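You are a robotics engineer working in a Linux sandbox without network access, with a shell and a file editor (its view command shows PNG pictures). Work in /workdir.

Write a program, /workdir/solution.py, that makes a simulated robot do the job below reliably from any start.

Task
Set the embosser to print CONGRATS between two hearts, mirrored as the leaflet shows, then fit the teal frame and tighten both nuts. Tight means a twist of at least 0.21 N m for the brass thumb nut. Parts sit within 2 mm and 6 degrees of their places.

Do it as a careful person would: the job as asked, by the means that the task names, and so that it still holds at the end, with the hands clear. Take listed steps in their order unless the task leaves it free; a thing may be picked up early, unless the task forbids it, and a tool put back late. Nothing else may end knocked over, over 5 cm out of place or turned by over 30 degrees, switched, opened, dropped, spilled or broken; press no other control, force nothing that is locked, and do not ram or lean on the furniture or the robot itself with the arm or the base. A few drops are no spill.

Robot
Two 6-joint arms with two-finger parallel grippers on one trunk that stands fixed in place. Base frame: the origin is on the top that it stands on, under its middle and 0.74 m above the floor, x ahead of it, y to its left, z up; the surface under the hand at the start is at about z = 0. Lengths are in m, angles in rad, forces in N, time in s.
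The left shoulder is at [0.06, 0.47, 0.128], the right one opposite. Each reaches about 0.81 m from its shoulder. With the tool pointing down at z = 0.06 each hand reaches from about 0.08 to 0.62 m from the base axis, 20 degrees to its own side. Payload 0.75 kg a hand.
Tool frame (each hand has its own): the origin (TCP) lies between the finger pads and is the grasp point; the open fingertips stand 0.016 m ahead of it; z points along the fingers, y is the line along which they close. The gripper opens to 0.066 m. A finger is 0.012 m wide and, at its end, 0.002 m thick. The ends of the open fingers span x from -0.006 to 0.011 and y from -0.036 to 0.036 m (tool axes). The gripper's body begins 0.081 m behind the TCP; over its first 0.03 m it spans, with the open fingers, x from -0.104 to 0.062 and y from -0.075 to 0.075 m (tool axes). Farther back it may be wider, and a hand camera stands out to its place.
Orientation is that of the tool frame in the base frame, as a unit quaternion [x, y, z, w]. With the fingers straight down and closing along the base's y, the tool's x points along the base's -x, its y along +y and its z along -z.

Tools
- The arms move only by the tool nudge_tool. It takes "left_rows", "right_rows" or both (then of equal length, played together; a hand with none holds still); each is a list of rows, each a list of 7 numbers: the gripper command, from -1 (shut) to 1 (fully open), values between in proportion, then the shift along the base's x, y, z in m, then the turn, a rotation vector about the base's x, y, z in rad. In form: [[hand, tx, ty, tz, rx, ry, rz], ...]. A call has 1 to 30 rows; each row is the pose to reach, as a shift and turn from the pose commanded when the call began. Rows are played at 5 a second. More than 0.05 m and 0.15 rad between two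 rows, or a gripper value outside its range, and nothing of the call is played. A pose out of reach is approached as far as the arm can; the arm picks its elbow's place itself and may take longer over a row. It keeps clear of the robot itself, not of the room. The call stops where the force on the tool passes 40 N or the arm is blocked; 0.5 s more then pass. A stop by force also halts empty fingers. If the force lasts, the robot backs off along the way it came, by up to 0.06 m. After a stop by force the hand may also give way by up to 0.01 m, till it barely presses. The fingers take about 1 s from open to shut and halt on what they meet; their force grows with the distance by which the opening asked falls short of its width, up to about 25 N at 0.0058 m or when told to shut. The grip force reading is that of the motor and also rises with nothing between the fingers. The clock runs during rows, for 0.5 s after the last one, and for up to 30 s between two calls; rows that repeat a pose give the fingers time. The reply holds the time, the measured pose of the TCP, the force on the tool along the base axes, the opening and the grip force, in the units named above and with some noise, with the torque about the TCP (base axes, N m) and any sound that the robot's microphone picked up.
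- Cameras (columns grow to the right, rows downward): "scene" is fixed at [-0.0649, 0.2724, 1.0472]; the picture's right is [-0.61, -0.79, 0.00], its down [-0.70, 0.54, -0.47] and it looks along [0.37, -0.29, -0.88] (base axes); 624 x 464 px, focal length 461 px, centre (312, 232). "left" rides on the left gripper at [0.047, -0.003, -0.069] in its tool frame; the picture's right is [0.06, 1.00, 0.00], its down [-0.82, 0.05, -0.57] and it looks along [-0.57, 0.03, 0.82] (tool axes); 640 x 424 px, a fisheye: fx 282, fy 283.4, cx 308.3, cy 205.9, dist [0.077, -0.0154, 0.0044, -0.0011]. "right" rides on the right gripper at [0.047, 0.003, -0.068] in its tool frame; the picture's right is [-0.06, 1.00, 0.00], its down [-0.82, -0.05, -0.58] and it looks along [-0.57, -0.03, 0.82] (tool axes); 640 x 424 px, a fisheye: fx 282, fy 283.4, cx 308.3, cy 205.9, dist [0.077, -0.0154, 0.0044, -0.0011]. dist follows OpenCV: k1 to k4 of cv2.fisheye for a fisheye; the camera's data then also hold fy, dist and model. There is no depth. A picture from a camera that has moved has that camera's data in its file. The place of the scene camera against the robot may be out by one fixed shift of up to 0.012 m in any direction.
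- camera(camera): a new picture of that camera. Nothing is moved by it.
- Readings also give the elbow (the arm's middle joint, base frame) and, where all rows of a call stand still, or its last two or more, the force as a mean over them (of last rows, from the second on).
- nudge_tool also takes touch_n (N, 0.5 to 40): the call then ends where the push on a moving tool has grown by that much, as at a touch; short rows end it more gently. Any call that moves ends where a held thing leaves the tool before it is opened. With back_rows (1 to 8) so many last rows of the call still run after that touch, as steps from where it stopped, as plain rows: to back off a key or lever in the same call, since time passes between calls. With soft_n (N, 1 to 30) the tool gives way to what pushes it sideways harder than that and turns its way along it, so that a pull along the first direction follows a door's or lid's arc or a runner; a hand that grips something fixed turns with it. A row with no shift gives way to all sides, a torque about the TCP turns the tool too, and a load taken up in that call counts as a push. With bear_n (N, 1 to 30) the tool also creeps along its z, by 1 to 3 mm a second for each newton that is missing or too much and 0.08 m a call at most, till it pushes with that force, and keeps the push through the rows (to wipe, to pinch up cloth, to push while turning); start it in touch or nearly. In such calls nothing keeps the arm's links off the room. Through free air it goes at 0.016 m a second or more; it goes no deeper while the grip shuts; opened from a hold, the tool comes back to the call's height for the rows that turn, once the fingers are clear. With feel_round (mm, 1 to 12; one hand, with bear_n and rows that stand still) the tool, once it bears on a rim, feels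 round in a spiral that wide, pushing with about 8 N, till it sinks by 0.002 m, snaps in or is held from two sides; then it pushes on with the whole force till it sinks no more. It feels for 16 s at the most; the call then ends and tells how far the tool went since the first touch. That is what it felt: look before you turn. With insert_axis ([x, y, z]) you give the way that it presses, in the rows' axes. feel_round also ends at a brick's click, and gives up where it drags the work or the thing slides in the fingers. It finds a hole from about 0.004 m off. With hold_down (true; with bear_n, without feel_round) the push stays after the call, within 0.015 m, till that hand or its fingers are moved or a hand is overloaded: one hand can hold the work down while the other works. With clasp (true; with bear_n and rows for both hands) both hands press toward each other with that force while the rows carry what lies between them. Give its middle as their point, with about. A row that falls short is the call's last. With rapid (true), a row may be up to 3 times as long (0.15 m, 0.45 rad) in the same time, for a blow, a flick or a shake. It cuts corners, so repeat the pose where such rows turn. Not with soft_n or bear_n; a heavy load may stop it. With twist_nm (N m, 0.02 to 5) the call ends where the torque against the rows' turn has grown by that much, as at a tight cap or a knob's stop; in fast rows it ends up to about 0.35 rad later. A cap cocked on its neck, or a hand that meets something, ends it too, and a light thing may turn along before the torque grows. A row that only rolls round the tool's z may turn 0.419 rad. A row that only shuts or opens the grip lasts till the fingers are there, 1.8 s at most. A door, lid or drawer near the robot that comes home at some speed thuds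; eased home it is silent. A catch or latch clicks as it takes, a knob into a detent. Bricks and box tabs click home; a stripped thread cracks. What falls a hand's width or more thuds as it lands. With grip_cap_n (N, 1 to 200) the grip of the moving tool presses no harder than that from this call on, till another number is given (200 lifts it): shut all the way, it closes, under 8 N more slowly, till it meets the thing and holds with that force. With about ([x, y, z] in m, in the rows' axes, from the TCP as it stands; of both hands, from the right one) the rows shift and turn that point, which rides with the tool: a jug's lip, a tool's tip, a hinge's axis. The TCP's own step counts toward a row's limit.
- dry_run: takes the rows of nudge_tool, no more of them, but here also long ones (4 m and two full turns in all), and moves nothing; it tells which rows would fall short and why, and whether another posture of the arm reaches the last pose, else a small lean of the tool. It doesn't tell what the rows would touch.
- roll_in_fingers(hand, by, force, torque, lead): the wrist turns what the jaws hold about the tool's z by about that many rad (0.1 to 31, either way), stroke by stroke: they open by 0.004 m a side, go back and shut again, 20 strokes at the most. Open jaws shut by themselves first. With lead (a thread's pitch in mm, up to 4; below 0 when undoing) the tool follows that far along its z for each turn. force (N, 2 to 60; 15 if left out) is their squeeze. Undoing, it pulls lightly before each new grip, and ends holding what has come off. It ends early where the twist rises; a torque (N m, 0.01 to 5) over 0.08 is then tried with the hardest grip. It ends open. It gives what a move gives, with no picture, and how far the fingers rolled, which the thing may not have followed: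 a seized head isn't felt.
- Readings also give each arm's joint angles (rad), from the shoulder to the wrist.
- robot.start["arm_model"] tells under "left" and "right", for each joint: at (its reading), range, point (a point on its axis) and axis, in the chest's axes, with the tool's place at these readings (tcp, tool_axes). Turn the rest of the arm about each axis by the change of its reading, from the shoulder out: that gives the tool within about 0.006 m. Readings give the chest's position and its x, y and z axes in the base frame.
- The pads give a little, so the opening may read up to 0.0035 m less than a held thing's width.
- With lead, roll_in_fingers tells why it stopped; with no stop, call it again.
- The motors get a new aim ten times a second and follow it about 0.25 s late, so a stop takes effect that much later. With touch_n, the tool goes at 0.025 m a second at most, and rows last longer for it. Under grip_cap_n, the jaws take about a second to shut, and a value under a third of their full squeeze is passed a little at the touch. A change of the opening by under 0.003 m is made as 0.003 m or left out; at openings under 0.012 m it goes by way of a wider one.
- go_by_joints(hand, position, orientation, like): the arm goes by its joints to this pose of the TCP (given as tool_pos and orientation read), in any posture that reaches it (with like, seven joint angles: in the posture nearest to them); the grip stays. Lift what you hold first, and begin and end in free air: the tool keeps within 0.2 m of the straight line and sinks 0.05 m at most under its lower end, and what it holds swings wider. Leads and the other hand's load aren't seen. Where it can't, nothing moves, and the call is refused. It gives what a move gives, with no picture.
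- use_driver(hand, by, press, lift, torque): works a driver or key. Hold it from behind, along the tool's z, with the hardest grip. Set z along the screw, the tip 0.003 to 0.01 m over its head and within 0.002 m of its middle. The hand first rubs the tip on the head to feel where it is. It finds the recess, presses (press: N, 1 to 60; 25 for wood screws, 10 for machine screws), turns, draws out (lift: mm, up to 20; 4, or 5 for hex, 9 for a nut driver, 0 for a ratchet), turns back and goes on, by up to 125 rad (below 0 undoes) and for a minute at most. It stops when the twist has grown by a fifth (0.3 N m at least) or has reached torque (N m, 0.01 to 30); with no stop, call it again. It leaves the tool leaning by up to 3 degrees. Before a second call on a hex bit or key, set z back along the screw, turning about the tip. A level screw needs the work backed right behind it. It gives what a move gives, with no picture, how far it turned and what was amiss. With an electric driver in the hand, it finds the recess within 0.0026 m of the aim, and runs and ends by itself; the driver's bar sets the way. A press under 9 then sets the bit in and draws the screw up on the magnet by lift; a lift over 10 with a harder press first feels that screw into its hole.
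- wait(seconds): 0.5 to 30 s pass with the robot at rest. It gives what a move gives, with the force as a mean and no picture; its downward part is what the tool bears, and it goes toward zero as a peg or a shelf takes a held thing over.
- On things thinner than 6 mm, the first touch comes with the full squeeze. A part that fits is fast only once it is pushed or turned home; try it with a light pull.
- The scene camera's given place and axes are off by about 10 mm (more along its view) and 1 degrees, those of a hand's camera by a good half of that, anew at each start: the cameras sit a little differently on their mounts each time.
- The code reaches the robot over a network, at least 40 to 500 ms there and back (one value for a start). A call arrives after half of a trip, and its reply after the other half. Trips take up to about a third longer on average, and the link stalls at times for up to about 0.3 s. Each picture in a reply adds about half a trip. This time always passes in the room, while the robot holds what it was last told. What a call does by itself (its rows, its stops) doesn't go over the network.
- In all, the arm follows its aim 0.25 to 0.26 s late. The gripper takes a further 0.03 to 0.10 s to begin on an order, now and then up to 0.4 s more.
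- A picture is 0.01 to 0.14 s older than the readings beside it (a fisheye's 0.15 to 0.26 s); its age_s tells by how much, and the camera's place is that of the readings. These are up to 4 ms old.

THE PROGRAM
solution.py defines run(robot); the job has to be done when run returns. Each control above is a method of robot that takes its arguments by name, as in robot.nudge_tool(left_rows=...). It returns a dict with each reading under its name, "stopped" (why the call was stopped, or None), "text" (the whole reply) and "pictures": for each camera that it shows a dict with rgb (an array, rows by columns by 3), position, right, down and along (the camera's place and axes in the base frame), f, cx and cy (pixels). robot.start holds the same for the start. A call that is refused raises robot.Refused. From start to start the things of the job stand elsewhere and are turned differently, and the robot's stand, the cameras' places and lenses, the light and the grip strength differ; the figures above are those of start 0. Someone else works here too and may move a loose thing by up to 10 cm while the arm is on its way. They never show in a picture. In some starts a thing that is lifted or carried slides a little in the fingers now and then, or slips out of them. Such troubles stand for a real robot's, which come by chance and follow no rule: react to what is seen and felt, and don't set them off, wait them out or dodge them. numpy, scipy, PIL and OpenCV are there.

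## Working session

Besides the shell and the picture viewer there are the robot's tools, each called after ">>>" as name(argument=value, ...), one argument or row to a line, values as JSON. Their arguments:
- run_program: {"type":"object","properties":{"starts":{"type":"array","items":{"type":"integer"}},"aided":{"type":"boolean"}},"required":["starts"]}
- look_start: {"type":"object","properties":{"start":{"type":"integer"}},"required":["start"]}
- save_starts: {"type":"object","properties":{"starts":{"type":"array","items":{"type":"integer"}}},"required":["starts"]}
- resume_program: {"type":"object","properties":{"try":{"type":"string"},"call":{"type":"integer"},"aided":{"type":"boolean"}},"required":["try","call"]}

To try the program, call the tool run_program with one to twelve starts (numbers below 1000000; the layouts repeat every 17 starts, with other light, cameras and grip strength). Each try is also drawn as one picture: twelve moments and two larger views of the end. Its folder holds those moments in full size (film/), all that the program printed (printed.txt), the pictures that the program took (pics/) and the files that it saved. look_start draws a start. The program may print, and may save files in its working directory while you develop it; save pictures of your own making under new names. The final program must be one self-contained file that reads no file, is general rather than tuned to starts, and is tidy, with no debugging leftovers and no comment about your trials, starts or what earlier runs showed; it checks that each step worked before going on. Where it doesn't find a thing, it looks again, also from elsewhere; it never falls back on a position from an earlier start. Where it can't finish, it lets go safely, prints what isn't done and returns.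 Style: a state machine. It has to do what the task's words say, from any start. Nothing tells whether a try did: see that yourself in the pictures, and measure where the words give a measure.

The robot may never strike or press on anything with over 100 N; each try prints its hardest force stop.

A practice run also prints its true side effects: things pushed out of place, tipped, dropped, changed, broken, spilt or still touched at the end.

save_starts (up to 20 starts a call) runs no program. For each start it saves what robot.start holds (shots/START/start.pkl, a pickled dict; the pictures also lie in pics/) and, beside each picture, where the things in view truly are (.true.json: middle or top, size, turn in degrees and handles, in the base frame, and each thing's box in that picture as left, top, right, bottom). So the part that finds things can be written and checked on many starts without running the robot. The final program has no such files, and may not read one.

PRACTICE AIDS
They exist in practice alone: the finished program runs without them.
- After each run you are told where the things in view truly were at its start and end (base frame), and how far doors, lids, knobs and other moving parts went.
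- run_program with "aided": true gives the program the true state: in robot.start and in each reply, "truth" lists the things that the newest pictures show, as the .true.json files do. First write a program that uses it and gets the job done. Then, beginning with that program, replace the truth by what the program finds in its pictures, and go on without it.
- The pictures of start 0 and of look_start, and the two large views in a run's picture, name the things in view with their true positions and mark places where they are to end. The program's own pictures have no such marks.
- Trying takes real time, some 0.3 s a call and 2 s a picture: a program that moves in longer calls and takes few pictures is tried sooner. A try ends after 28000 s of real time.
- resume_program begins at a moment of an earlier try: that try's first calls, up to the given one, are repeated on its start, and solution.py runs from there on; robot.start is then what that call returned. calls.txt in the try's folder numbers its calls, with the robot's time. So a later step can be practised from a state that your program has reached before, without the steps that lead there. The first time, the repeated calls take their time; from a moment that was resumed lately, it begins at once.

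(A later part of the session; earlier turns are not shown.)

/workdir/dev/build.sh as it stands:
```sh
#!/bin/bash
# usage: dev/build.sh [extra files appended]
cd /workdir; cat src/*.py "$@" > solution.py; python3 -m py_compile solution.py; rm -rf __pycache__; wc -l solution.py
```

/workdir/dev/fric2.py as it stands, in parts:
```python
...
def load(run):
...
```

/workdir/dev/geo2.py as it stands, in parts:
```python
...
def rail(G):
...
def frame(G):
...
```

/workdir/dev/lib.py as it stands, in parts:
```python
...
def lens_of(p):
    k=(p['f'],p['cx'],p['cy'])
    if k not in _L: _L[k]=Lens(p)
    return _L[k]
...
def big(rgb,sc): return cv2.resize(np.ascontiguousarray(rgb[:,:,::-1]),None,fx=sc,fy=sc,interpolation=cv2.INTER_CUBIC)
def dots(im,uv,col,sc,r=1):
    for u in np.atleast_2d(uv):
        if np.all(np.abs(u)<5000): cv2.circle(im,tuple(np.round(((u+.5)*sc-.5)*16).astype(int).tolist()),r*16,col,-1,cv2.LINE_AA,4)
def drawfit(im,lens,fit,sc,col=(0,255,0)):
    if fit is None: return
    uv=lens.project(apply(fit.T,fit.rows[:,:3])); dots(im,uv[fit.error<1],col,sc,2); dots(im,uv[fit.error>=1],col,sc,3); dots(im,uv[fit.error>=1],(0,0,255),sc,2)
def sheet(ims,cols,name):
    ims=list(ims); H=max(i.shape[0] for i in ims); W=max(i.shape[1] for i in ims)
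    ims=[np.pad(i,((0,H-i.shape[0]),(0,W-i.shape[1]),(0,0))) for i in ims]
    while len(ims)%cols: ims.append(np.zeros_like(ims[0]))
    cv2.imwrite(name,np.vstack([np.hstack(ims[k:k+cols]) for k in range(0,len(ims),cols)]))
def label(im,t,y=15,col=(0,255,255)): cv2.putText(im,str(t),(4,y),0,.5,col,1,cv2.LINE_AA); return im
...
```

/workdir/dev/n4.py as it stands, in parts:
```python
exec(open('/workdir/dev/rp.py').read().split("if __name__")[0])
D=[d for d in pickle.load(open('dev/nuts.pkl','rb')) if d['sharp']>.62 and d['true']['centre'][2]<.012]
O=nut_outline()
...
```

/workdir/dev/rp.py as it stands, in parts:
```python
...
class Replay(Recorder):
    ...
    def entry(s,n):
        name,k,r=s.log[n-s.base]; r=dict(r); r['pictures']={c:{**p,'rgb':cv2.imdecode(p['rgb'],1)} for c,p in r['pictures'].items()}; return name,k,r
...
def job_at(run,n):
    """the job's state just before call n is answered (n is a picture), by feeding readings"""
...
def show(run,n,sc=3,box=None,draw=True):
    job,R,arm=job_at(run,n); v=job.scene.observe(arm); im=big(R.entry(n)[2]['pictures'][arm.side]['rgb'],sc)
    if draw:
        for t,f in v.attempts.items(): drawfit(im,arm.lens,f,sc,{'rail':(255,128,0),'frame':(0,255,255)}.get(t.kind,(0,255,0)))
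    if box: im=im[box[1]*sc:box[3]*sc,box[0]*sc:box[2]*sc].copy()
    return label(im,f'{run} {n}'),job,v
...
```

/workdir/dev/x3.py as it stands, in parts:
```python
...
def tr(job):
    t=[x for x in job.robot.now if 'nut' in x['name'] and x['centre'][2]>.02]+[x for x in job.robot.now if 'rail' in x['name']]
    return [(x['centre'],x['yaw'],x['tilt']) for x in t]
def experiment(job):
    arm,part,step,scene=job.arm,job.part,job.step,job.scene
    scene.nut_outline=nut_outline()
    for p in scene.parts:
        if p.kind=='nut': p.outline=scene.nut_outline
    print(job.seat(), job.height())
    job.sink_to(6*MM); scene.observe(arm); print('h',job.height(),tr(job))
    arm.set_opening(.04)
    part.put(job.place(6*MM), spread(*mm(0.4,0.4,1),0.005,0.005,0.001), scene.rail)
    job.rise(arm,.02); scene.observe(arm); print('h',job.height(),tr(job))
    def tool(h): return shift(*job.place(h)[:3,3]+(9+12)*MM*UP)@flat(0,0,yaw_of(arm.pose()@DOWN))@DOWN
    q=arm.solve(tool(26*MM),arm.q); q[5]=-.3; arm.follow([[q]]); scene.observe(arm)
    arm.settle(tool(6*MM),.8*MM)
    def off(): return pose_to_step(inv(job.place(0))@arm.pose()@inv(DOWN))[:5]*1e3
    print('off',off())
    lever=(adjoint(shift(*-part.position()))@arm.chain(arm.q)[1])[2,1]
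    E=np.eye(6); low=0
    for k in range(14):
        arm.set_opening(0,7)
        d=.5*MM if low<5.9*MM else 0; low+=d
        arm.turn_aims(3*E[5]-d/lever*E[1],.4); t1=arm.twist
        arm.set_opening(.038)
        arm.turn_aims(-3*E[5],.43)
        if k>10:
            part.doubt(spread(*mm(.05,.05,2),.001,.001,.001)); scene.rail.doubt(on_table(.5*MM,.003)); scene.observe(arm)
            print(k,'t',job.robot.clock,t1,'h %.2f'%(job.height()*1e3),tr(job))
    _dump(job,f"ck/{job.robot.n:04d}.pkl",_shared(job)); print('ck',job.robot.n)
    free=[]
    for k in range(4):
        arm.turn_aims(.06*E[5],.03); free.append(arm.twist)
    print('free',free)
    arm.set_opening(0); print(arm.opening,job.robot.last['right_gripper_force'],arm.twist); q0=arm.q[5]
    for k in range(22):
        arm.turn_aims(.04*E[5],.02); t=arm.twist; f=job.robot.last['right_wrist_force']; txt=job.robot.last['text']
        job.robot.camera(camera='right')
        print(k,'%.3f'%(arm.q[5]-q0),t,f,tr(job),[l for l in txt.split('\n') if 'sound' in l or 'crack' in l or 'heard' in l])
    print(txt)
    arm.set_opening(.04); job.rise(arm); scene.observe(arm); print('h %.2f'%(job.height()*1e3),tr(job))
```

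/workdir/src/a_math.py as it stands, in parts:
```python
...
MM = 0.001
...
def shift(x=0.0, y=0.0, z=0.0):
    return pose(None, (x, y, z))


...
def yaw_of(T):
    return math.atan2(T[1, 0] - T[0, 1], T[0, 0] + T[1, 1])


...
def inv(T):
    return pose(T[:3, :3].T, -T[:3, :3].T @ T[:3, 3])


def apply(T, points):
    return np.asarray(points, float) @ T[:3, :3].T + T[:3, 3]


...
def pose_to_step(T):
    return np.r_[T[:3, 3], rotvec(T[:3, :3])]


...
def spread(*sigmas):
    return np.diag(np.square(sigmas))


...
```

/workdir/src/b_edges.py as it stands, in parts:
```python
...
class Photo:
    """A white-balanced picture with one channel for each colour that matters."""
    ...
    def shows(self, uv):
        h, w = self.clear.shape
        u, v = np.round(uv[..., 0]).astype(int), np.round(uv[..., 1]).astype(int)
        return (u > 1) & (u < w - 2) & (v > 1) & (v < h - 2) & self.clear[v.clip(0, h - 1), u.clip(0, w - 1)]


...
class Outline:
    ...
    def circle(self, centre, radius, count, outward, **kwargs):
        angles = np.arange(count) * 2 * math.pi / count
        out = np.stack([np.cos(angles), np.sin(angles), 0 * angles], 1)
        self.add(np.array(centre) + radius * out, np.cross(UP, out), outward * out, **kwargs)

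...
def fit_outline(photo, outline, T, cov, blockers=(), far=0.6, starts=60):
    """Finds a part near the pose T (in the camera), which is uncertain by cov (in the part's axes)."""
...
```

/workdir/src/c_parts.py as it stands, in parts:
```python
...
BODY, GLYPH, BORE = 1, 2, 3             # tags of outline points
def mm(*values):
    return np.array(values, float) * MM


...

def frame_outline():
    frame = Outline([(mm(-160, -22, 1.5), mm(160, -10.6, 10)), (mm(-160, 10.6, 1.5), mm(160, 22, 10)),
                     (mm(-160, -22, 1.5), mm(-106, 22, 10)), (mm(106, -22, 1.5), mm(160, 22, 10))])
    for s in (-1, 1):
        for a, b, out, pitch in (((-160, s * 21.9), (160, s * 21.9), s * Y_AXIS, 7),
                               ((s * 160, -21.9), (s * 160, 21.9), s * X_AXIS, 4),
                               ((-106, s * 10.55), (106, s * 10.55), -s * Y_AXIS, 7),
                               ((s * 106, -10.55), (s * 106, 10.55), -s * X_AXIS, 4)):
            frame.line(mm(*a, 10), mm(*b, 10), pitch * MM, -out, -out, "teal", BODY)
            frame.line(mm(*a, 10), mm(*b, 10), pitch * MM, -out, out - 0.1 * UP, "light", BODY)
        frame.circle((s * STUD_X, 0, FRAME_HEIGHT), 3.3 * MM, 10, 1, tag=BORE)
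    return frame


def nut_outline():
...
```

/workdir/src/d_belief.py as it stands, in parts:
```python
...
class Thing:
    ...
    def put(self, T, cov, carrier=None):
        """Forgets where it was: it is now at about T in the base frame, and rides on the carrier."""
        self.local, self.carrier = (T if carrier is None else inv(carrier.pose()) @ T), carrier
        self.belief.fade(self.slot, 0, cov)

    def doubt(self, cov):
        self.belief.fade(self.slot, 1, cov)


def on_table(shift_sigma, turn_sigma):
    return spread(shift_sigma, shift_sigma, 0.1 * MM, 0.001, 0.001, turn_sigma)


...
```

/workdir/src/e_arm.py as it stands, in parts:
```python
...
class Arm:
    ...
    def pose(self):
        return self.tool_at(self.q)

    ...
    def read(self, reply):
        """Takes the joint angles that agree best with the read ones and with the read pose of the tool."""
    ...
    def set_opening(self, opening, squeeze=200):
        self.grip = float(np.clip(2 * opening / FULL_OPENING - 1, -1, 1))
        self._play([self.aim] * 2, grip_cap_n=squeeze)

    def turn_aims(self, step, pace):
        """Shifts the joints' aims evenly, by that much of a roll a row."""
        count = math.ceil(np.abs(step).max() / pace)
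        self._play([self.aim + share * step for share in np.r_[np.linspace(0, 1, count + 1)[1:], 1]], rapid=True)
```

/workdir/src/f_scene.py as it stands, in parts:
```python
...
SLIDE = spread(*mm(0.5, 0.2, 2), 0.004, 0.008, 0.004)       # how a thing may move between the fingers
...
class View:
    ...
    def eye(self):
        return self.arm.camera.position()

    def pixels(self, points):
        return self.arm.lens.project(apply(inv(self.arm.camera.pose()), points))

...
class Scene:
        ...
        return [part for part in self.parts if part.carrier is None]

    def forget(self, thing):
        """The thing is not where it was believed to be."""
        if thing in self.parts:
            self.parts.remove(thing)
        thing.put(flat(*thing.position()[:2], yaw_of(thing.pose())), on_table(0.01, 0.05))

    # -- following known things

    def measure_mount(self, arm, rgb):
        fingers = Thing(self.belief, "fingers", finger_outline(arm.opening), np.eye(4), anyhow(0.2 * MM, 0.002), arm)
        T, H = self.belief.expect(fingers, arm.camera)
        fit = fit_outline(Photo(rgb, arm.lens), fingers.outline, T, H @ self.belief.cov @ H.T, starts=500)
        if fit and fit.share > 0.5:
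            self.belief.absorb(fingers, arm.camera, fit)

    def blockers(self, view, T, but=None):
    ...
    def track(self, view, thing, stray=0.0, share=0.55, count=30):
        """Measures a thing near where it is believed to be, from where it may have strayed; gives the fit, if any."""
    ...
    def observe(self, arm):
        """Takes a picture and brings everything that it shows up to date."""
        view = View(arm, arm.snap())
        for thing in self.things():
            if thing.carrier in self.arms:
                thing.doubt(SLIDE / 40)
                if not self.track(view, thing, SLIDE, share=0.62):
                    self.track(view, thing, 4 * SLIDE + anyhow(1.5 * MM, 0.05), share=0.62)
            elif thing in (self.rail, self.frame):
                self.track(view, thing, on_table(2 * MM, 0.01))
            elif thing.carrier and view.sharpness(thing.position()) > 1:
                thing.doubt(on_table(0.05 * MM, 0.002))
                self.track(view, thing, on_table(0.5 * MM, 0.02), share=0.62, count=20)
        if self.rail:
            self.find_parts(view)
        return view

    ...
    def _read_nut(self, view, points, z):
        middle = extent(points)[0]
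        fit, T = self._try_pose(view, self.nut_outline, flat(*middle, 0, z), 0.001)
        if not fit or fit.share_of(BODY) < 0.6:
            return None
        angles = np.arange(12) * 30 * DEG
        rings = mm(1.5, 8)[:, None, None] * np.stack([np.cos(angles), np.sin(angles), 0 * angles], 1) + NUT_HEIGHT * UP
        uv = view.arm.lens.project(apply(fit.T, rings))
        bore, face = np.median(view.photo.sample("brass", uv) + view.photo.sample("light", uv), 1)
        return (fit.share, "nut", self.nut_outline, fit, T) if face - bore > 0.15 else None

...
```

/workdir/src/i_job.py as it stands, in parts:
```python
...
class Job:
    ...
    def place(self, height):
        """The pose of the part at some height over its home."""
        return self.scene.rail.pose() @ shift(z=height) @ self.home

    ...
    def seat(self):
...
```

View /workdir/dev/a.png

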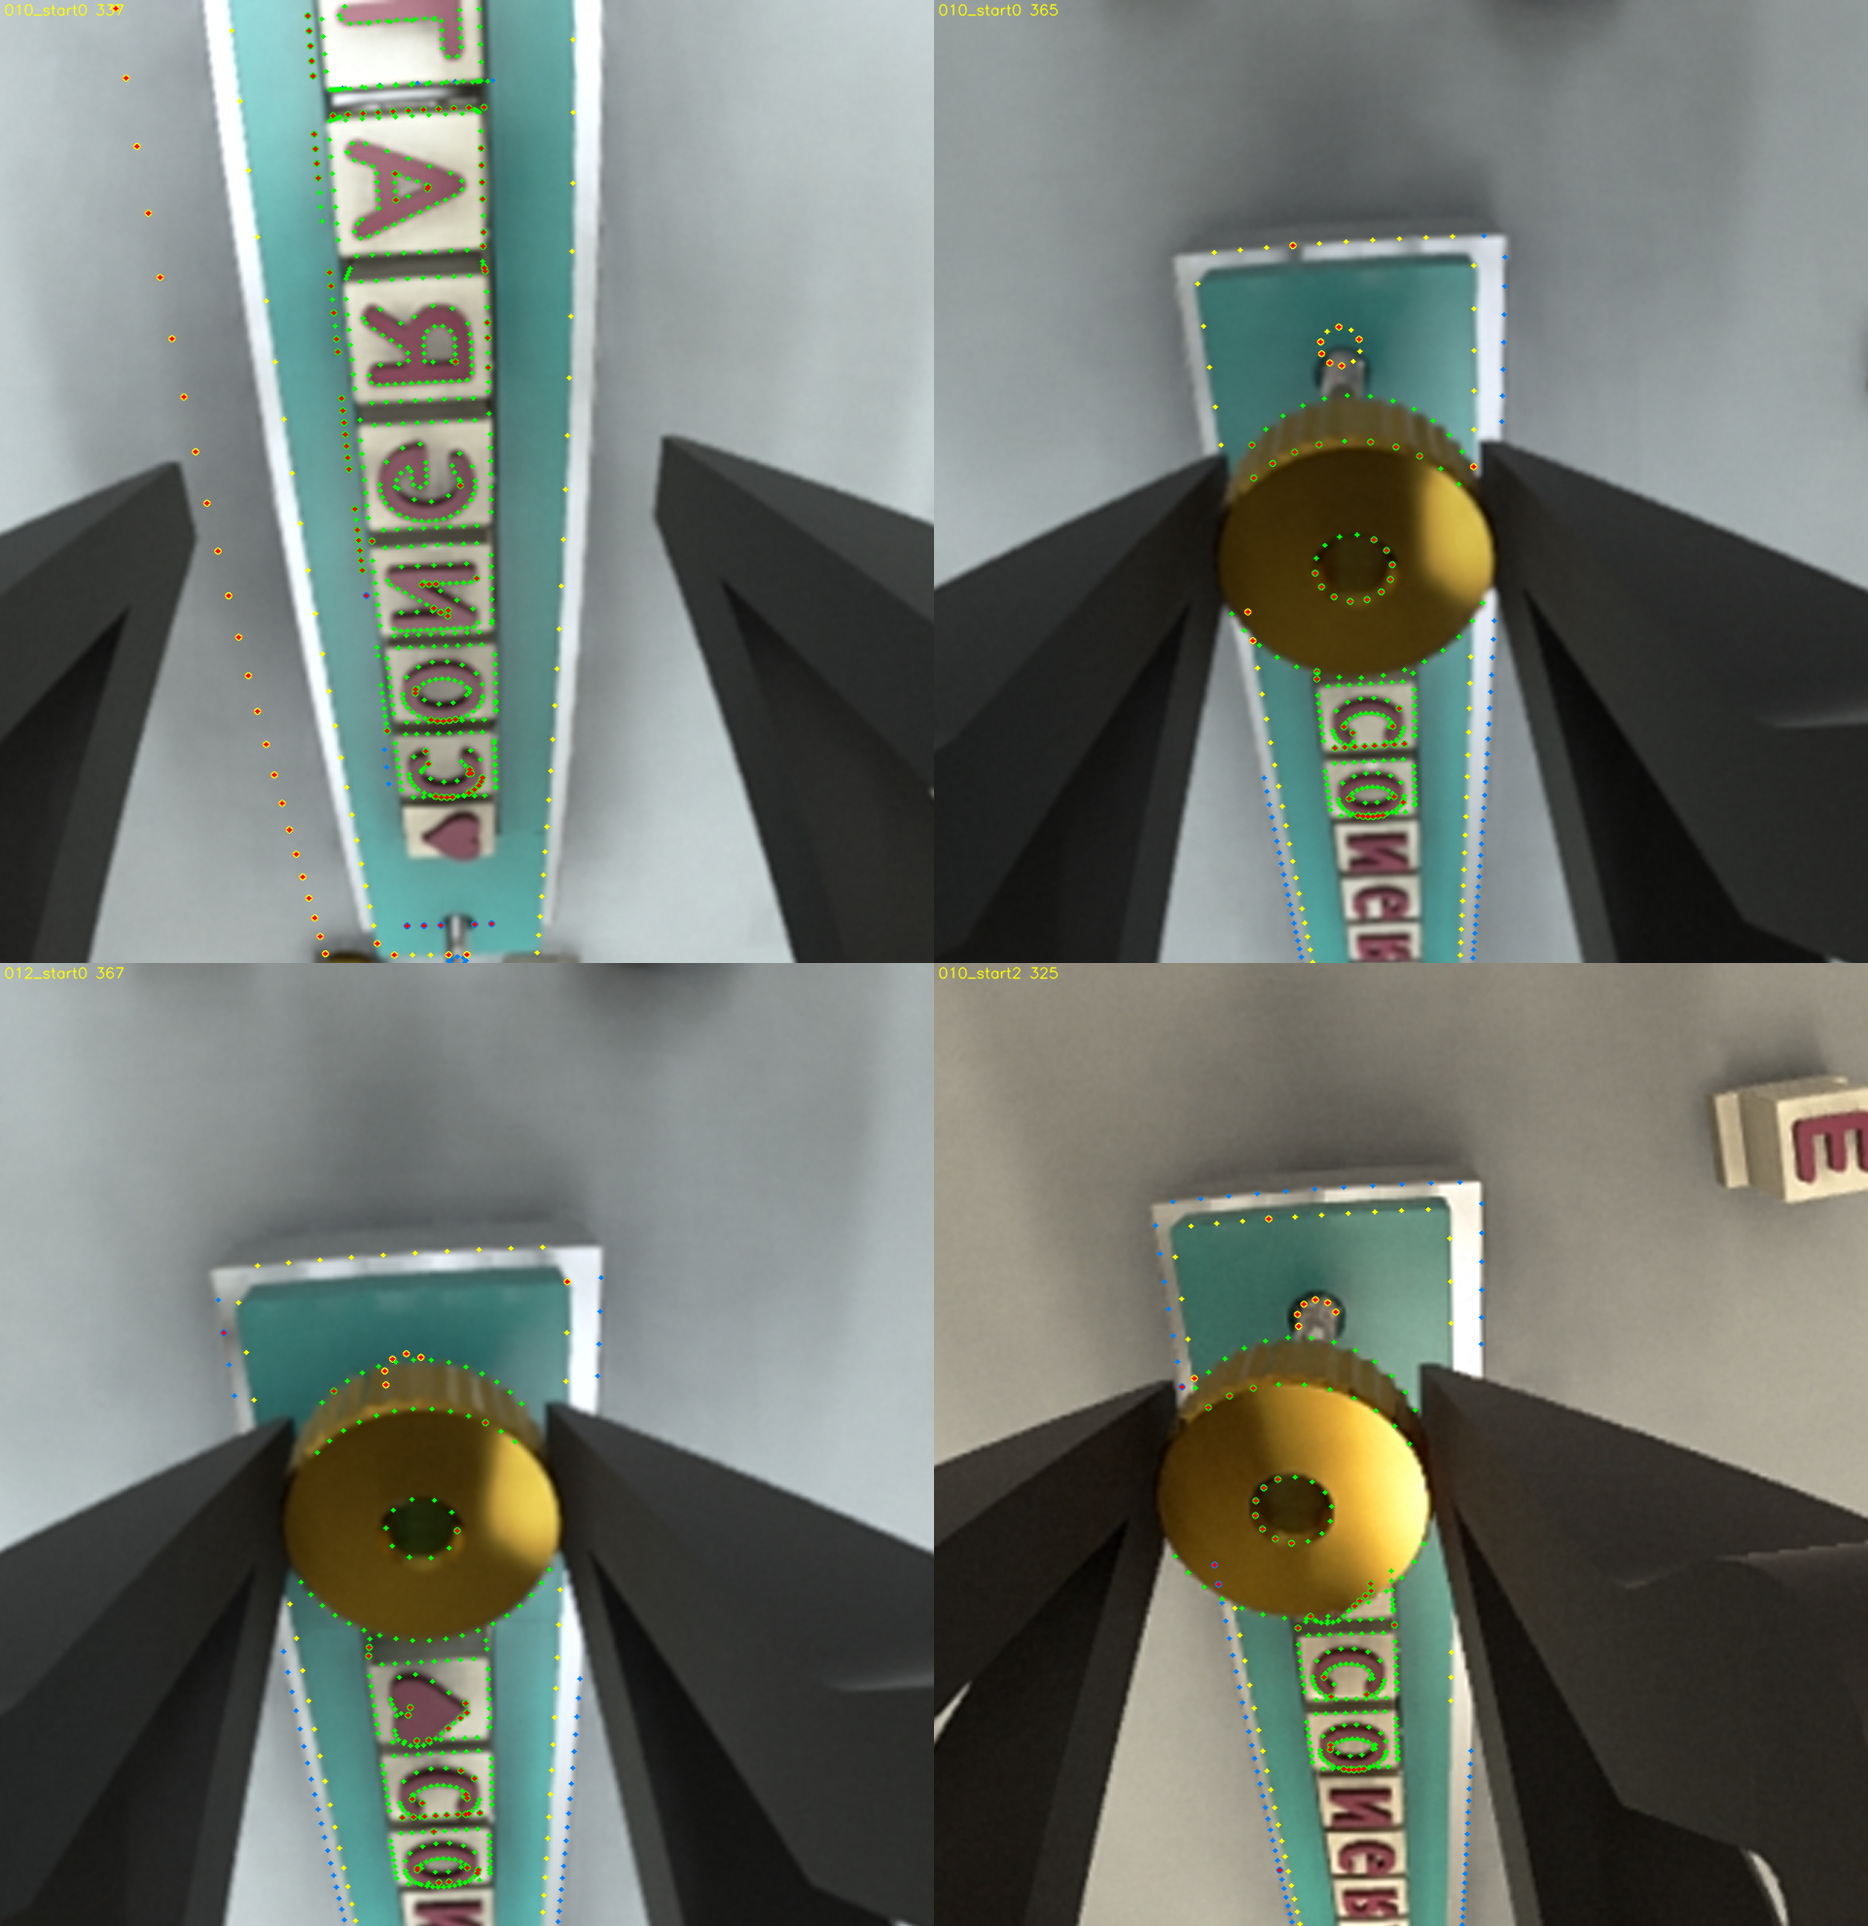

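```bash
cd /workdir; grep -n "pic" runs/010_start2/trace.txt | sed -n '/pic 2[89]/,/pic 32/p' | cut -c1-120;  cat > dev/n6.py <<'EOF'
exec(open('/workdir/dev/rp.py').read().split("if __name__")[0])
ims=[]
for run,n in [('010_start2',325),('010_start0',403),('010_start0',365)]+[(r,int(m)) for r in ('010_start2','010_start0','010_start5') for m in re.findall(r'approach the frame.*\n\s+pic (\d+)',open(f'runs/{r}/trace.txt').read())]:
    job,R,arm=job_at(run,n); v=job.scene.observe(arm); sc=job.scene; rgb=R.entry(n)[2]['pictures'][arm.side]['rgb']
    T=min([sc.frame.pose()@shift(x,0,.01) for x in (-.143,.143)],key=lambda T:np.linalg.norm(T[:3,3]-v.eye())+(1-v.photo.shows(v.pixels(T[:3,3]))))
    g=np.stack([*np.meshgrid(*[np.linspace(-25,25,500)*MM]*2),np.zeros((500,500))],-1); uv=v.pixels(apply(T,g)).astype(np.float32)
    im=cv2.remap(rgb[:,:,::-1].copy(),uv[...,0],uv[...,1],cv2.INTER_CUBIC); cv2.circle(im,(250,250),43,(0,0,255),1); cv2.rectangle(im,(80,31),(420,469),(0,255,255),1); ims.append(label(im,(run,n)))
sheet(ims[:6],3,'dev/a.png')
EOF
python3 dev/n6.py
```

```text
15:   pic 28 left rail:25/34! frame:31/31 parts C[♥]EA[G]♥TRPOnSN
16:   pic 30 left rail:35/52 frame:53/56 parts C[♥]EAG♥TRPOnSN
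20:   pic 34 right frame:13/13! parts C♥[E]AG[♥]T[R][P]OnSN
25:   pic 42 right rail:65/65 frame:59/60 ♥:54/61 parts [C]♥E[A]GTRPOnSN held [ 0.2 -0.   0.9  0.7  1.6  3. ]
27:   pic 44 right rail:56/58 frame:52/53 ♥:55/61 parts C♥E[A]GTRPOnSN held [ 0.2  0.   0.9  1.6 -1.7  1.9]
40:   pic 58 right rail:74/75 frame:57/57 ♥:100/107 parts [C]♥E[A]G[T]RPOnSN
45:   pic 61 right rail:100/108 frame:103/133 parts [C]♥E[A][G]TRPOnSN
50:   pic 66 right rail:66/66 frame:56/56 C:58/64 parts ♥E[A]GTRPOnSN held [-1.5  0.  -0.4 -0.6  8.4  0.7]
52:   pic 68 right rail:55/57 frame:47/47 C:63/64 ♥:41/45 parts ♥EAGTRPOnSN held [-1.4  0.  -0.6 -0.7 11.4 -0.9]
60:   pic 77 right rail:81/81 frame:55/55 C:115/120 ♥:77/82 parts ♥E[A]G[T]RPOnSN
65:   pic 80 right rail:16/17! frame:8/13! parts ♥EAGTRP[O]nSN
70:   pic 86 right rail:70/71 frame:55/55 ♥:51/53 O:65/74 parts ♥EAGTRPnSN held [ 0.3  0.  -0.2 -1.6  4.7  3.3]
72:   pic 88 right rail:65/67 frame:48/48 C:55/57 ♥:58/62 O:70/74 parts ♥EAGTRPnSN held [ 0.4  0.  -0.5 -1.7  5.   4.6]
80:   pic 97 right rail:88/89 frame:54/54 C:94/98 ♥:75/80 O:126/128 parts ♥EAGTRPnSN
85:   pic 102 left rail:17/17! frame:45/47 parts ♥EAGTRPnS[N]
90:   pic 109 left rail:35/46 frame:75/76 N:61/77 parts ♥EAGTRPn[S] held [-2.1 -0.1 -2.6  2.4  7.1 -0.4]
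94:   pic 118 right rail:10/10! parts [♥]EAGTRPnS[N]
98:   pic 121 right rail:11/11! parts [♥]EAGTRPnS[N]
103:   pic 130 right rail:73/76 frame:55/55 C:62/66 ♥:57/62 N:72/83 parts ♥EAGTRPnS held [ 1.1 -0.  -0.4 -0.8  9.8  2.3]
105:   pic 132 right rail:71/72 frame:47/47 C:63/73 ♥:56/61 O:45/47 N:74/83 parts ♥EAGTRPnS held [ 1.2 -0.1 -0.5 -2.6  9
112:   pic 140 right rail:97/99 frame:54/54 C:93/96 ♥:65/76 O:97/101 N:123/130 parts ♥EAGTRPnS
117:   pic 144 right  parts ♥EA[G]TRPnS
122:   pic 150 right rail:78/81 frame:54/54 C:65/77 G:67/71 ♥:57/65 O:62/71 parts ♥EATRPnS held [-0.2 -0.  -1.   3.5  3.
124:   pic 152 right rail:73/78 frame:47/47 C:67/72 G:65/70 ♥:55/66 O:65/79 N:48/64 parts ♥EATRPnS held [-0.2 -0.  -0.9 
129:   pic 158 right rail:104/107 frame:53/53 C:73/86 G:116/125 ♥:65/69 O:79/96 N:84/97 parts ♥EATRPnS
134:   pic 161 right  parts ♥EAT[R]PnS
139:   pic 166 right rail:87/90 frame:55/55 C:58/75 R:72/76 O:67/76 N:52/59 parts ♥EATPnS held [-0.2 -0.1 -2.7 -1.8 16.5
141:   pic 168 right rail:78/83 frame:47/47 C:61/77 G:58/63 R:70/76 O:61/75 N:64/84 parts ♥EATPnS held [-0.1 -0.1 -2.8 -
153:   pic 181 right rail:114/115 frame:53/53 C:72/83 G:95/102 R:127/130 O:77/87 N:79/94 parts ♥EATPnS
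158:   pic 184 right rail:17/26! frame:101/102 C:78/94 ♥:82/100 O:94/110 parts ♥[E][A]TPnS
163:   pic 189 right rail:88/91 frame:53/53 A:60/67 G:57/63 O:73/78 N:56/79 parts ♥ETPnS held [-0.5 -0.  -1.6  1.2 17.3 
165:   pic 191 right rail:79/88 frame:46/46 A:59/66 G:63/79 R:65/68 O:72/83 N:68/90 parts ♥ETPnS held [-0.5 -0.  -1.8  1
170:   pic 197 right rail:117/119 frame:53/53 A:109/114 G:82/90 R:98/105 O:75/85 N:72/89 parts ♥ETPnS
175:   pic 200 right rail:9/9! parts ♥[E][T][P]nS
180:   pic 205 right rail:87/97 frame:50/51 G:66/79 T:61/65 R:63/68 N:59/88 parts ♥EPnS held [-0.4 -0.1 -3.4 -0.5 19.1  
182:   pic 207 right rail:79/96 frame:43/44 A:46/53 G:69/80 T:63/66 R:72/84 N:60/85 parts ♥EPnS held [-0.3 -0.1 -3.8 -2.
195:   pic 221 right rail:123/131 frame:48/49 A:72/89 G:69/90 T:101/109 R:79/95 N:70/85 parts ♥EPnS
200:   pic 226 left  parts ♥EPn[S]
204:   pic 229 left  parts ♥EPn[S]
209:   pic 237 left rail:48/59 frame:38/42 T:35/47 S:58/81 parts [♥]EPn held [-0.4  0.3 -0.7  7.   1.2  4.6]
213:   pic 245 right  parts [♥]EPn[S]
217:   pic 248 right  parts [♥]EPn[S]
221:   pic 251 right  parts [♥]EPn[S]
226:   pic 257 right rail:85/96 frame:48/52 A:57/65 G:59/75 R:73/84 S:60/69 parts ♥EPn held [-0.4  0.  -2.1 -0.5 -6.4  3
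228:   pic 259 right rail:64/89 frame:39/44 A:64/77 G:62/77 T:52/57 R:68/81 S:62/69 parts ♥EPn held [-0.2 -0.  -2.7 -0.8
232:   pic 264 right rail:63/86 frame:40/45 A:63/77 G:54/68 T:46/47 R:69/82 S:64/69 parts ♥EPn held [-0.1 -0.  -3.   0. 
240:   pic 273 right rail:123/133 frame:47/52 A:80/89 G:72/82 T:75/86 R:78/97 S:124/126 parts ♥EPn
245:   pic 276 right rail:18/22! frame:10/12! parts [♥]EPn
250:   pic 284 right rail:80/95 frame:39/44 ♥:51/58 A:64/77 T:60/62 R:73/91 parts EPn held [-0.3 -0.1 -1.7  0.7 13.1  2.
252:   pic 286 right rail:66/89 frame:34/38 ♥:50/57 A:60/76 T:69/73 R:68/87 S:59/62 parts EPn held [-0.3 -0.1 -1.8  1.8 
258:   pic 293 right rail:120/134 frame:37/42 ♥:102/107 A:81/90 T:72/83 R:69/95 S:91/96 parts EPn
263:   pic 296 right rail:30/30 frame:91/91 A:34/40 G:94/109 R:105/121 N:75/94 parts EPn
268:   pic 302 right rail:19/19! frame:87/97 C:73/79 A:100/105 G:69/75 ♥:56/61 T:16/30! R:80/86 O:62/68 N:65/74 parts EP
270:   pic 304 right frame:95/97 C:62/71 A:102/113 G:75/80 ♥:52/59 T:28/31 R:81/83 O:55/65 N:63/72 parts EPn held [-0.8 
272:   pic 306 right frame:96/97 C:62/66 A:92/107 G:78/85 ♥:54/59 T:26/30 R:92/92 O:53/65 N:58/71 parts EPn held [ -0.7 
274:   pic 308 right frame:97/97 C:63/64 A:88/98 G:71/73 ♥:39/52 T:26/30 R:73/76 O:52/64 N:52/62 parts EPn held [ -0.8  
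277:   pic 313 right rail:94/96 frame:65/70 C:69/71 A:96/102 G:81/81 ♥:56/61 T:30/32 R:89/92 O:67/73 N:75/83 parts EPn
282:   pic 316 right  parts E[P][n]
287:   pic 325 right rail:91/121 frame:69/81 C:63/68 ♥:22/28 O:68/75 nut:37/52 parts [E]P held [ 1.3  1.7  1.8 -0.1 -5.1
```

View /workdir/dev/a.png

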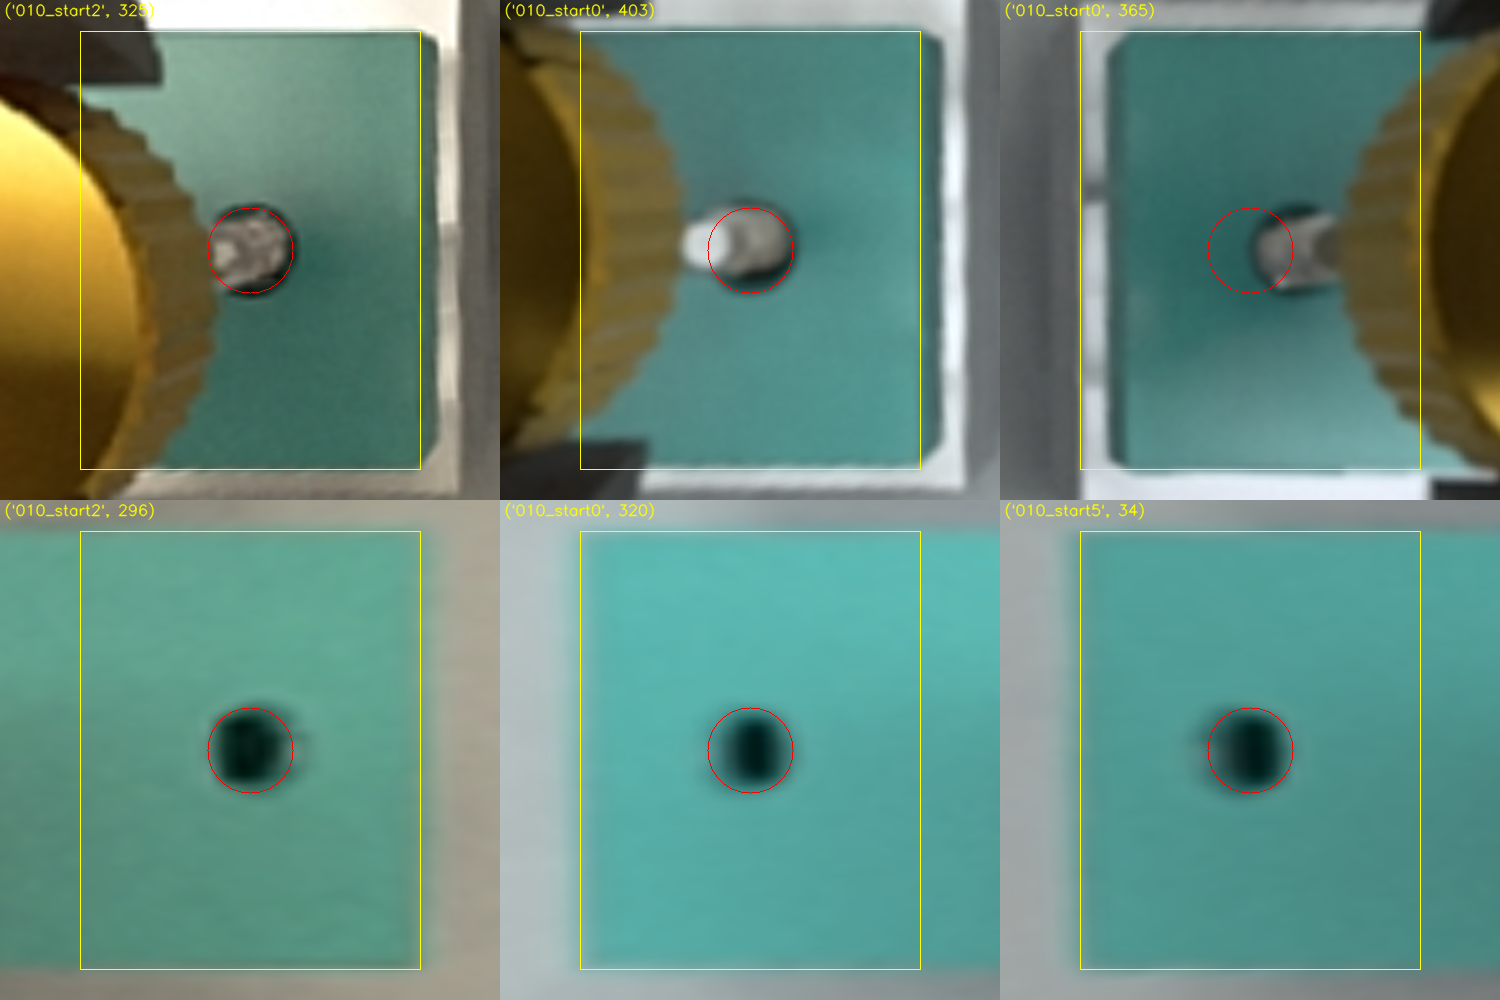

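```bash
cd /workdir; python3 - <<'EOF'
p='src/c_parts.py'; s=open(p).read()
s=s.replace("def frame_outline():","def frame_outline(bore=3.3 * MM):").replace("FRAME_HEIGHT), 3.3 * MM, 10, 1, tag=BORE)","FRAME_HEIGHT), bore, 10, 1, tag=BORE)")
open(p,'w').write(s)
p='src/f_scene.py'; s=open(p).read()
s=s.replace('''            elif thing in (self.rail, self.frame):
                self.track(view, thing, on_table(2 * MM, 0.01))
''','''            elif thing in (self.rail, self.frame):
                self.track(view, thing, 0.0 if thing.carrier else on_table(2 * MM, 0.01))
''')
s=s.replace('''    # -- following known things
''','''    def pin_frame(self, home):
        """On its studs the frame has next to no play, and the countersinks of its holes show."""
        self.frame.put(self.rail.pose() @ home, spread(*mm(0.3, 0.3, 0.1), 0.001, 0.0005, 0.002), self.rail)
        self.frame.outline = frame_outline(4.5 * MM)

    # -- following known things
''')
open(p,'w').write(s)
s=open('dev/x3.py').read()
s=s.replace("    print(job.seat()","    scene.pin_frame(job.steps[10].homes[int(abs(yaw_of(scene.frame.local))>1)]); scene.rail.doubt(on_table(2*MM,.005)); part.doubt(SLIDE); scene.observe(arm)\n    print(job.seat()")
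s=s.replace("range(14)","range(12)").replace("if k>10","if k>9").replace("range(22)","range(26)")
s=s.replace("    arm.set_opening(0); print","""    arm.set_opening(0,7)
    for k in range(12):
        arm.turn_aims(.2*E[5],.1); t=arm.twist; job.robot.camera(camera='right'); print('pre',t,tr(job))
        if tr(job)[0][1]<50: break
    arm.set_opening(.038); arm.turn_aims((-.3-arm.q[5])*E[5],.4)
    arm.set_opening(0); print""").replace("arm.turn_aims(.04*E[5],.02)","arm.turn_aims(.06*E[5],.03)").replace("    print(txt)\n","")
open('dev/x3.py','w').write(s)
EOF
dev/build.sh dev/rec.py dev/x3.py
```

```text
1906 solution.py
```

>>> resume_program(
  try="010_start0",
  call=365,
  aided=true,
)

```text
start 0: the program ran to its end; ended at 902 s after 32 calls; force stops 0; side effects: none; picture: runs/013_start0/film.png
truly, at the start (base frame, m): embosser rail middle [0.312, -0.127, 0.021], turned -89.0 degrees; heart tile middle [0.224, -0.059, 0.013], turned 88.0 degrees; letter c tile middle [0.252, 0.169, 0.013], turned -141.0 degrees; letter o tile middle [0.213, -0.189, 0.013], turned -85.0 degrees; letter n tile middle [0.226, 0.067, 0.013], turned 113.0 degrees; letter g tile middle [0.25, 0.225, 0.013], turned -159.0 degrees; letter r tile middle [0.17, -0.336, 0.013], turned -38.0 degrees; letter a tile middle [0.094, -0.205, 0.013], turned -20.0 degrees; letter t tile middle [0.166, -0.389, 0.013], turned -26.0 degrees; letter s tile middle [0.145, -0.136, 0.013], turned -135.0 degrees; heart tile middle [0.103, 0.011, 0.013], turned -133.0 degrees; clamp frame middle [0.4, -0.142, 0.005], turned -88.0 degrees; brass thumb nut middle [0.292, 0.106, 0.009], turned -1.0 degrees; brass thumb nut middle [0.277, -0.343, 0.009], turned -9.0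 degrees; paper crimper leaflet middle [0.539, 0.475, 0.133], turned -90.0 degrees; hand wheel middle [0.403, 0.475, 0.014], turned 90.0 degrees
truly, at the end (base frame, m): embosser rail middle [0.312, -0.127, 0.021], turned -89.0 degrees; heart tile middle [0.314, -0.221, 0.027], turned -89.0 degrees; letter c tile middle [0.313, -0.2, 0.027], turned -89.0 degrees; letter o tile middle [0.313, -0.179, 0.027], turned -89.0 degrees; letter n tile middle [0.312, -0.159, 0.027], turned 91.0 degrees; letter g tile middle [0.312, -0.138, 0.027], turned -89.0 degrees; letter r tile middle [0.312, -0.117, 0.027], turned -89.0 degrees; letter a tile middle [0.311, -0.096, 0.027], turned -89.0 degrees; letter t tile middle [0.311, -0.074, 0.027], turned -88.0 degrees; letter s tile middle [0.31, -0.054, 0.027], turned 91.0 degrees; heart tile middle [0.311, -0.032, 0.027], turned -89.0 degrees; clamp frame middle [0.312, -0.126, 0.025], turned 91.0 degrees; brass thumb nut middle [0.287, -0.304, 0.009], turned -84.0 degrees; brass thumb nut middle [0.277, -0.343, 0.009], turned -9.0 degrees; letter p tile middle [0.343, -0.35, 0.013], turned -97.0 degrees; letter e tile middle [0.188, -0.265, 0.013], turned -86.0 degrees
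State.TIGHTEN 0.010108766590107794
h 0.010354676608827922 [([0.312, -0.271, 0.051], 28.0, 1), ([0.312, -0.127, 0.021], -89.0, 0)]
h 0.006000000000000009 [([0.312, -0.127, 0.021], -89.0, 0)]
off [-0.2  0.1 26.7  8.2  7.1]
Traceback (most recent call last):
  File "solution.py", line 1855, in run
    (globals().get("experiment") or Job.run)(JOB)
    ~~~~~~~~~~~~~~~~~~~~~~~~~~~~~~~~~~~~~~~~^^^^^
  File "solution.py", line 1885, in experiment
    arm.turn_aims(3*E[5]-d/lever*E[1],.4); t1=arm.twist
    ~~~~~~~~~~~~~^^^^^^^^^^^^^^^^^^^^^^^^
  File "solution.py", line 836, in turn_aims
    self._play([self.aim + share * step for share in np.r_[np.linspace(0, 1, count + 1)[1:], 1]], rapid=True)
    ~~~~~~~~~~^^^^^^^^^^^^^^^^^^^^^^^^^^^^^^^^^^^^^^^^^^^^^^^^^^^^^^^^^^^^^^^^^^^^^^^^^^^^^^^^^^^^^^^^^^^^^^^
  File "solution.py", line 755, in _play
    raise Interrupted(reply["stopped"] or f"the {self.side} arm fell short")
<run_path>.Interrupted: stopped in row 3 (right hand): the held thing left the tool; the commanded pose is now the measured one
```

```bash
cd /workdir; cat runs/013_start0/trace.txt | cut -c1-200; cat > dev/n5.py <<'EOF'
exec(open('/workdir/dev/rp.py').read().split("if __name__")[0])
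ims=[]
run=sys.argv[1]
for n in map(int,sys.argv[2:]):
    im,job,v=show(run,n,3,(160,0,480,330))
    ims.append(im); sc=job.scene; print(run,n,pose_to_step(inv(sc.rail.pose())@sc.frame.pose())*1e3,pose_to_step(inv(job.place(0))@job.part.pose())*1e3,pose_to_step(sc.rail.pose())*1e3,[(x['name'][-4:],x['centre'],x['yaw']) for x in job.robot.now if 'nut' in x['name'] or 'rail' in x['name']])
sheet(ims,2,'dev/a.png')
EOF
ls runs/013_start0/ck
```

```text
   pic 366 right rail:102/137 frame:100/108 O:67/72 ♥:0/6! C:54/68 nut:51/57 parts P[E] held [ -0.2  -0.1   2.  -12.8   9.6   0. ]
366 t=0 seat the right nut right
   pic 368 right rail:89/126 frame:95/101 O:63/72 ♥:53/59 C:48/64 nut:56/57 parts P[E] held [-0.1  0.1  1.6 -6.7 11.2  0.1]
   turn 369 [ -2.2 -10.9   1.4] got [-0.5  0.3  0.7  4.2 -7.9  0. ] at [-0.2  1.  15.4 -3.7 -2.7 -4.6]
   turn 370 [-5.6 -4.1  3. ] got [ 0.2 -0.7  0.4  0.3 -0.9 -1.7] at [-0.1  1.2 15.5 -3.2 -3.9 -2.8]
   turn 371 [-6.3 -3.7  3.4] got [ 0.3 -0.   2.  -4.5 -4.4  3.4] at [ 0.2  0.5 15.  -6.6 -6.8 -3.6]
   turn 372 [-2.3 -2.1  1.3] got [-0.2 -0.2  0.3  1.2 -0.6 -3.3] at [ 0.2  0.6 15.  -5.5 -7.1 -1.2]
   turn 373 [-3.1 -2.   1.7] got [ 0.1 -0.5  0.8  0.7 -6.3 -2.4] at [  1.3   0.9  14.9  -4.  -12.8   1. ]
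   turn 374 [-4.   3.1  2.1] got [-0.1  0.1  0.2  2.9 -2.  -4.9] at [  1.6   1.5  14.8  -1.3 -14.1   4.2]
   turn 375 [-6.8  4.8  3.5] got [-0.3  0.2 -0.4 -8.8  7.   6. ] at [ 0.5 -0.4 14.8 -9.6 -8.5  2.5]
   turn 376 [ 2.5 -1.6 -1.3] got [-0.  -0.2  1.   4.1  3.5 -2.1] at [-0.8  0.1 14.6 -6.9 -3.7  2.3]
   turn 377 [17.7] got [-0.3 14.4 -0.2  1.3 -0.2 -0.5] at [-1.9  0.2 10.1 -7.7 10.3  1.9]
   turn 378 [12.9] got [-0.1  1.2 -1.  -0.1  0.5 -0. ] at [-1.8  0.1 10.  -7.9 11.   1.8]
   pic 379 right rail:79/127 frame:95/104 O:60/70 ♥:50/62 C:46/63 nut:53/57 parts P[E] held [-0.1  0.2  1.5 -3.4 13.6  0.1]
   pic 382 right rail:115/147 frame:103/113 O:65/72 ♥:52/61 C:50/64 nut:8/65! parts P[E]
   pic 384 right rail:20/20! frame:33/38 O:16/19! ♥:42/49 C:27/35 nut:2/66! parts [P]E
0366.pkl
shared.pkl
```

```bash
cd /workdir; cat > dev/w1.py <<'EOF'
import re,glob,sys,numpy as np
np.set_printoptions(precision=2,suppress=True,linewidth=200)
seqs=[];sh=[]
for f in sum([glob.glob(f'runs/{a}*/trace.txt') for a in sys.argv[1:]],[]):
    cur=[]
    for l in open(f):
        m=re.match(r'\s+turn \d+ \[(.*?)\] got \[(.*?)\]',l)
        if m and len(m[1].split())==3: cur.append((np.array(m[1].split(),float),np.array(m[2].split(),float)))
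        else:
            if m: sh.append((float(m[1]),*map(float,m[2].split())))
            if cur: seqs.append(cur); cur=[]
print('lens',[len(s) for s in seqs])
for j in range(3):
    E=[];P=[];idle=[]
    for s in seqs:
        prev=None
        for a,g in s:
            if abs(a[j])>1.6:
                e=g[3+j]-a[j]; E.append((a[j],e))
                if prev is not None: P.append((prev,e))
                prev=e
            else: idle.append(g[3+j])
    E=np.array(E);P=np.array(P); short=abs(E[:,0])<6
    print(j,'short n',short.sum(),'along',np.mean((E[:,1]*np.sign(E[:,0]))[short]).round(2),'rms',np.sqrt(np.mean(E[short,1]**2)).round(2),'| long',(~short).sum(),np.mean((E[:,1]*np.sign(E[:,0]))[~short]).round(2),np.sqrt(np.mean(E[~short,1]**2)).round(2),'| corr',(np.sum(P[:,0]*P[:,1])/np.sum(P[:,0]**2)).round(2),len(P),'idle rms',np.sqrt(np.mean(np.square(idle))).round(2))
sh=np.array(sh); print('shoulder moves: others rms',np.sqrt((sh[:,1:]**2).mean(0)),'mean',sh[:,1:].mean(0),'err',np.mean(sh[:,2]-sh[:,0]),np.std(sh[:,2]-sh[:,0]))
EOF
python3 dev/w1.py 010; python3 dev/w1.py 011 012 013
```

```text
lens [8, 8, 8, 3, 8, 4, 3, 2, 1, 7, 1, 8, 4, 1, 1, 4, 3, 4, 2, 2, 1, 2, 4, 8, 1, 2, 2, 3]
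0 short n 54 along -2.33 rms 3.86 | long 19 -4.74 5.78 | corr 0.66 48 idle rms 2.35
1 short n 69 along -0.51 rms 3.28 | long 15 -3.27 5.36 | corr 0.5 58 idle rms 2.6
2 short n 41 along -2.18 rms 4.47 | long 4 -2.55 4.81 | corr 0.48 29 idle rms 1.35
shoulder moves: others rms [ 0.77 11.02  1.55  1.13  2.88  0.63] mean [-0.35  8.99 -0.53  0.24 -1.27 -0.13] err -2.152173913043478 2.424907510302686
lens [5, 4, 8]
0 short n 11 along -3.17 rms 4.35 | long 2 0.1 1.9 | corr 0.51 10 idle rms 1.34
1 short n 12 along -1.1 rms 3.1 | long 3 -3.43 3.76 | corr 0.35 12 idle rms 3.87
2 short n 7 along -2.69 rms 4.11 | long 0 nan nan | corr 0.13 5 idle rms 1.51
shoulder moves: others rms [ 0.31 13.49  0.72  0.77  2.95  0.84] mean [-0.12 11.37  0.27  0.22 -2.1  -0.13] err -4.8999999999999995 3.7634204300520744
numpy/_core/fromnumeric.py:3860: RuntimeWarning: Mean of empty slice.
  return _methods._mean(a, axis=axis, dtype=dtype,
numpy/_core/_methods.py:144: RuntimeWarning: invalid value encountered in scalar divide
  ret = ret.dtype.type(ret / rcount)
```

```bash
cd /workdir; cat > dev/n7.py <<'EOF'
exec(open('/workdir/dev/rp.py').read().split("if __name__")[0])
D=[d for d in pickle.load(open('dev/nuts.pkl','rb')) if d['sharp']>1.25 and d['true']['centre'][2]<.012]
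O=nut_outline()
for d in D:
    rgb=cv2.imdecode(d['pic']['rgb'],1); d['pic']=dict(d['pic'],rgb=rgb)
    ph=Photo(rgb,lens_of(d['pic'])); ph.clear&=~np.unpackbits(d['fingers']).reshape(424,640).astype(bool)
    f=fit_outline(ph,O,d['T'],spread(*mm(8,8,.5),.004,.004,.001),starts=300)
    if f is None or f.share<.6: continue
    g=fit_outline(ph,O,f.T,spread(*mm(5,5,5),.004,.004,.001))
    print(d['run'],d['n'],d['side'],round(np.linalg.norm(g.T[:3,3])*1e3),g.count,len(g.error),'z %.1f'%((d['cam']@g.T)[2,3]*1e3))
job,R,arm=job_at('012_start0',377); sc=job.scene
sc.pin_frame(job.steps[10].homes[1]); sc.rail.doubt(on_table(2*MM,.005)); part=job.part
part.put(job.place(6*MM),spread(*mm(3,3,3),.002,.002,.001),sc.rail)
v=sc.observe(arm); print(pose_to_step(inv(job.place(0))@part.pose())*1e3, pose_to_step(sc.frame.local)*1e3)
f=fit_outline(v.photo,O,inv(arm.camera.pose())@job.place(6*MM),spread(*mm(.2,.2,3),.002,.002,.001)); print(pose_to_step(inv(job.place(0))@arm.camera.pose()@f.T)*1e3,f.count)
im=big(R.entry(377)[2]['pictures']['right']['rgb'],5)
for t,g in v.attempts.items():
    if t is not part: drawfit(im,arm.lens,g,5,{'rail':(255,128,0),'frame':(0,255,255)}.get(t.kind,(0,255,0)))
dots(im,v.pixels(apply(job.place(6*MM),f.rows[:,:3])),(255,0,255),5,2)
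cv2.imwrite('dev/a.png',im[200:1400,1000:2200])
EOF
python3 dev/n7.py
```

```text
010_start0 57 left 157 71 72 z 1.2
010_start0 119 right 163 70 71 z -0.3
010_start0 341 left 140 40 48 z -0.9
010_start0 358 right 145 64 66 z -0.3
010_start0 385 right 136 47 56 z -2.3
010_start0 387 right 136 46 56 z -2.3
010_start0 394 right 144 58 63 z -1.7
010_start2 102 left 145 50 54 z -0.3
010_start2 226 left 142 30 35 z -1.1
010_start2 229 left 141 36 39 z -1.7
010_start2 316 right 142 54 57 z 0.1
010_start2 393 left 143 63 69 z 0.6
010_start2 410 right 143 51 57 z -0.6
010_start5 68 left 214 44 51 z -1.0
010_start5 74 left 218 58 58 z 1.3
010_start5 77 left 138 66 73 z -0.9
010_start5 119 left 183 56 58 z 0.5
010_start5 122 left 140 66 73 z 0.2
[ 0.4  0.1  4.3 -0.3 -0.1  0. ] [   -0.5     0.1    20.     -0.1    -0.1 -3140.3]
[ 0.3  0.   4.6 -0.3  0.4  0. ] 59
```

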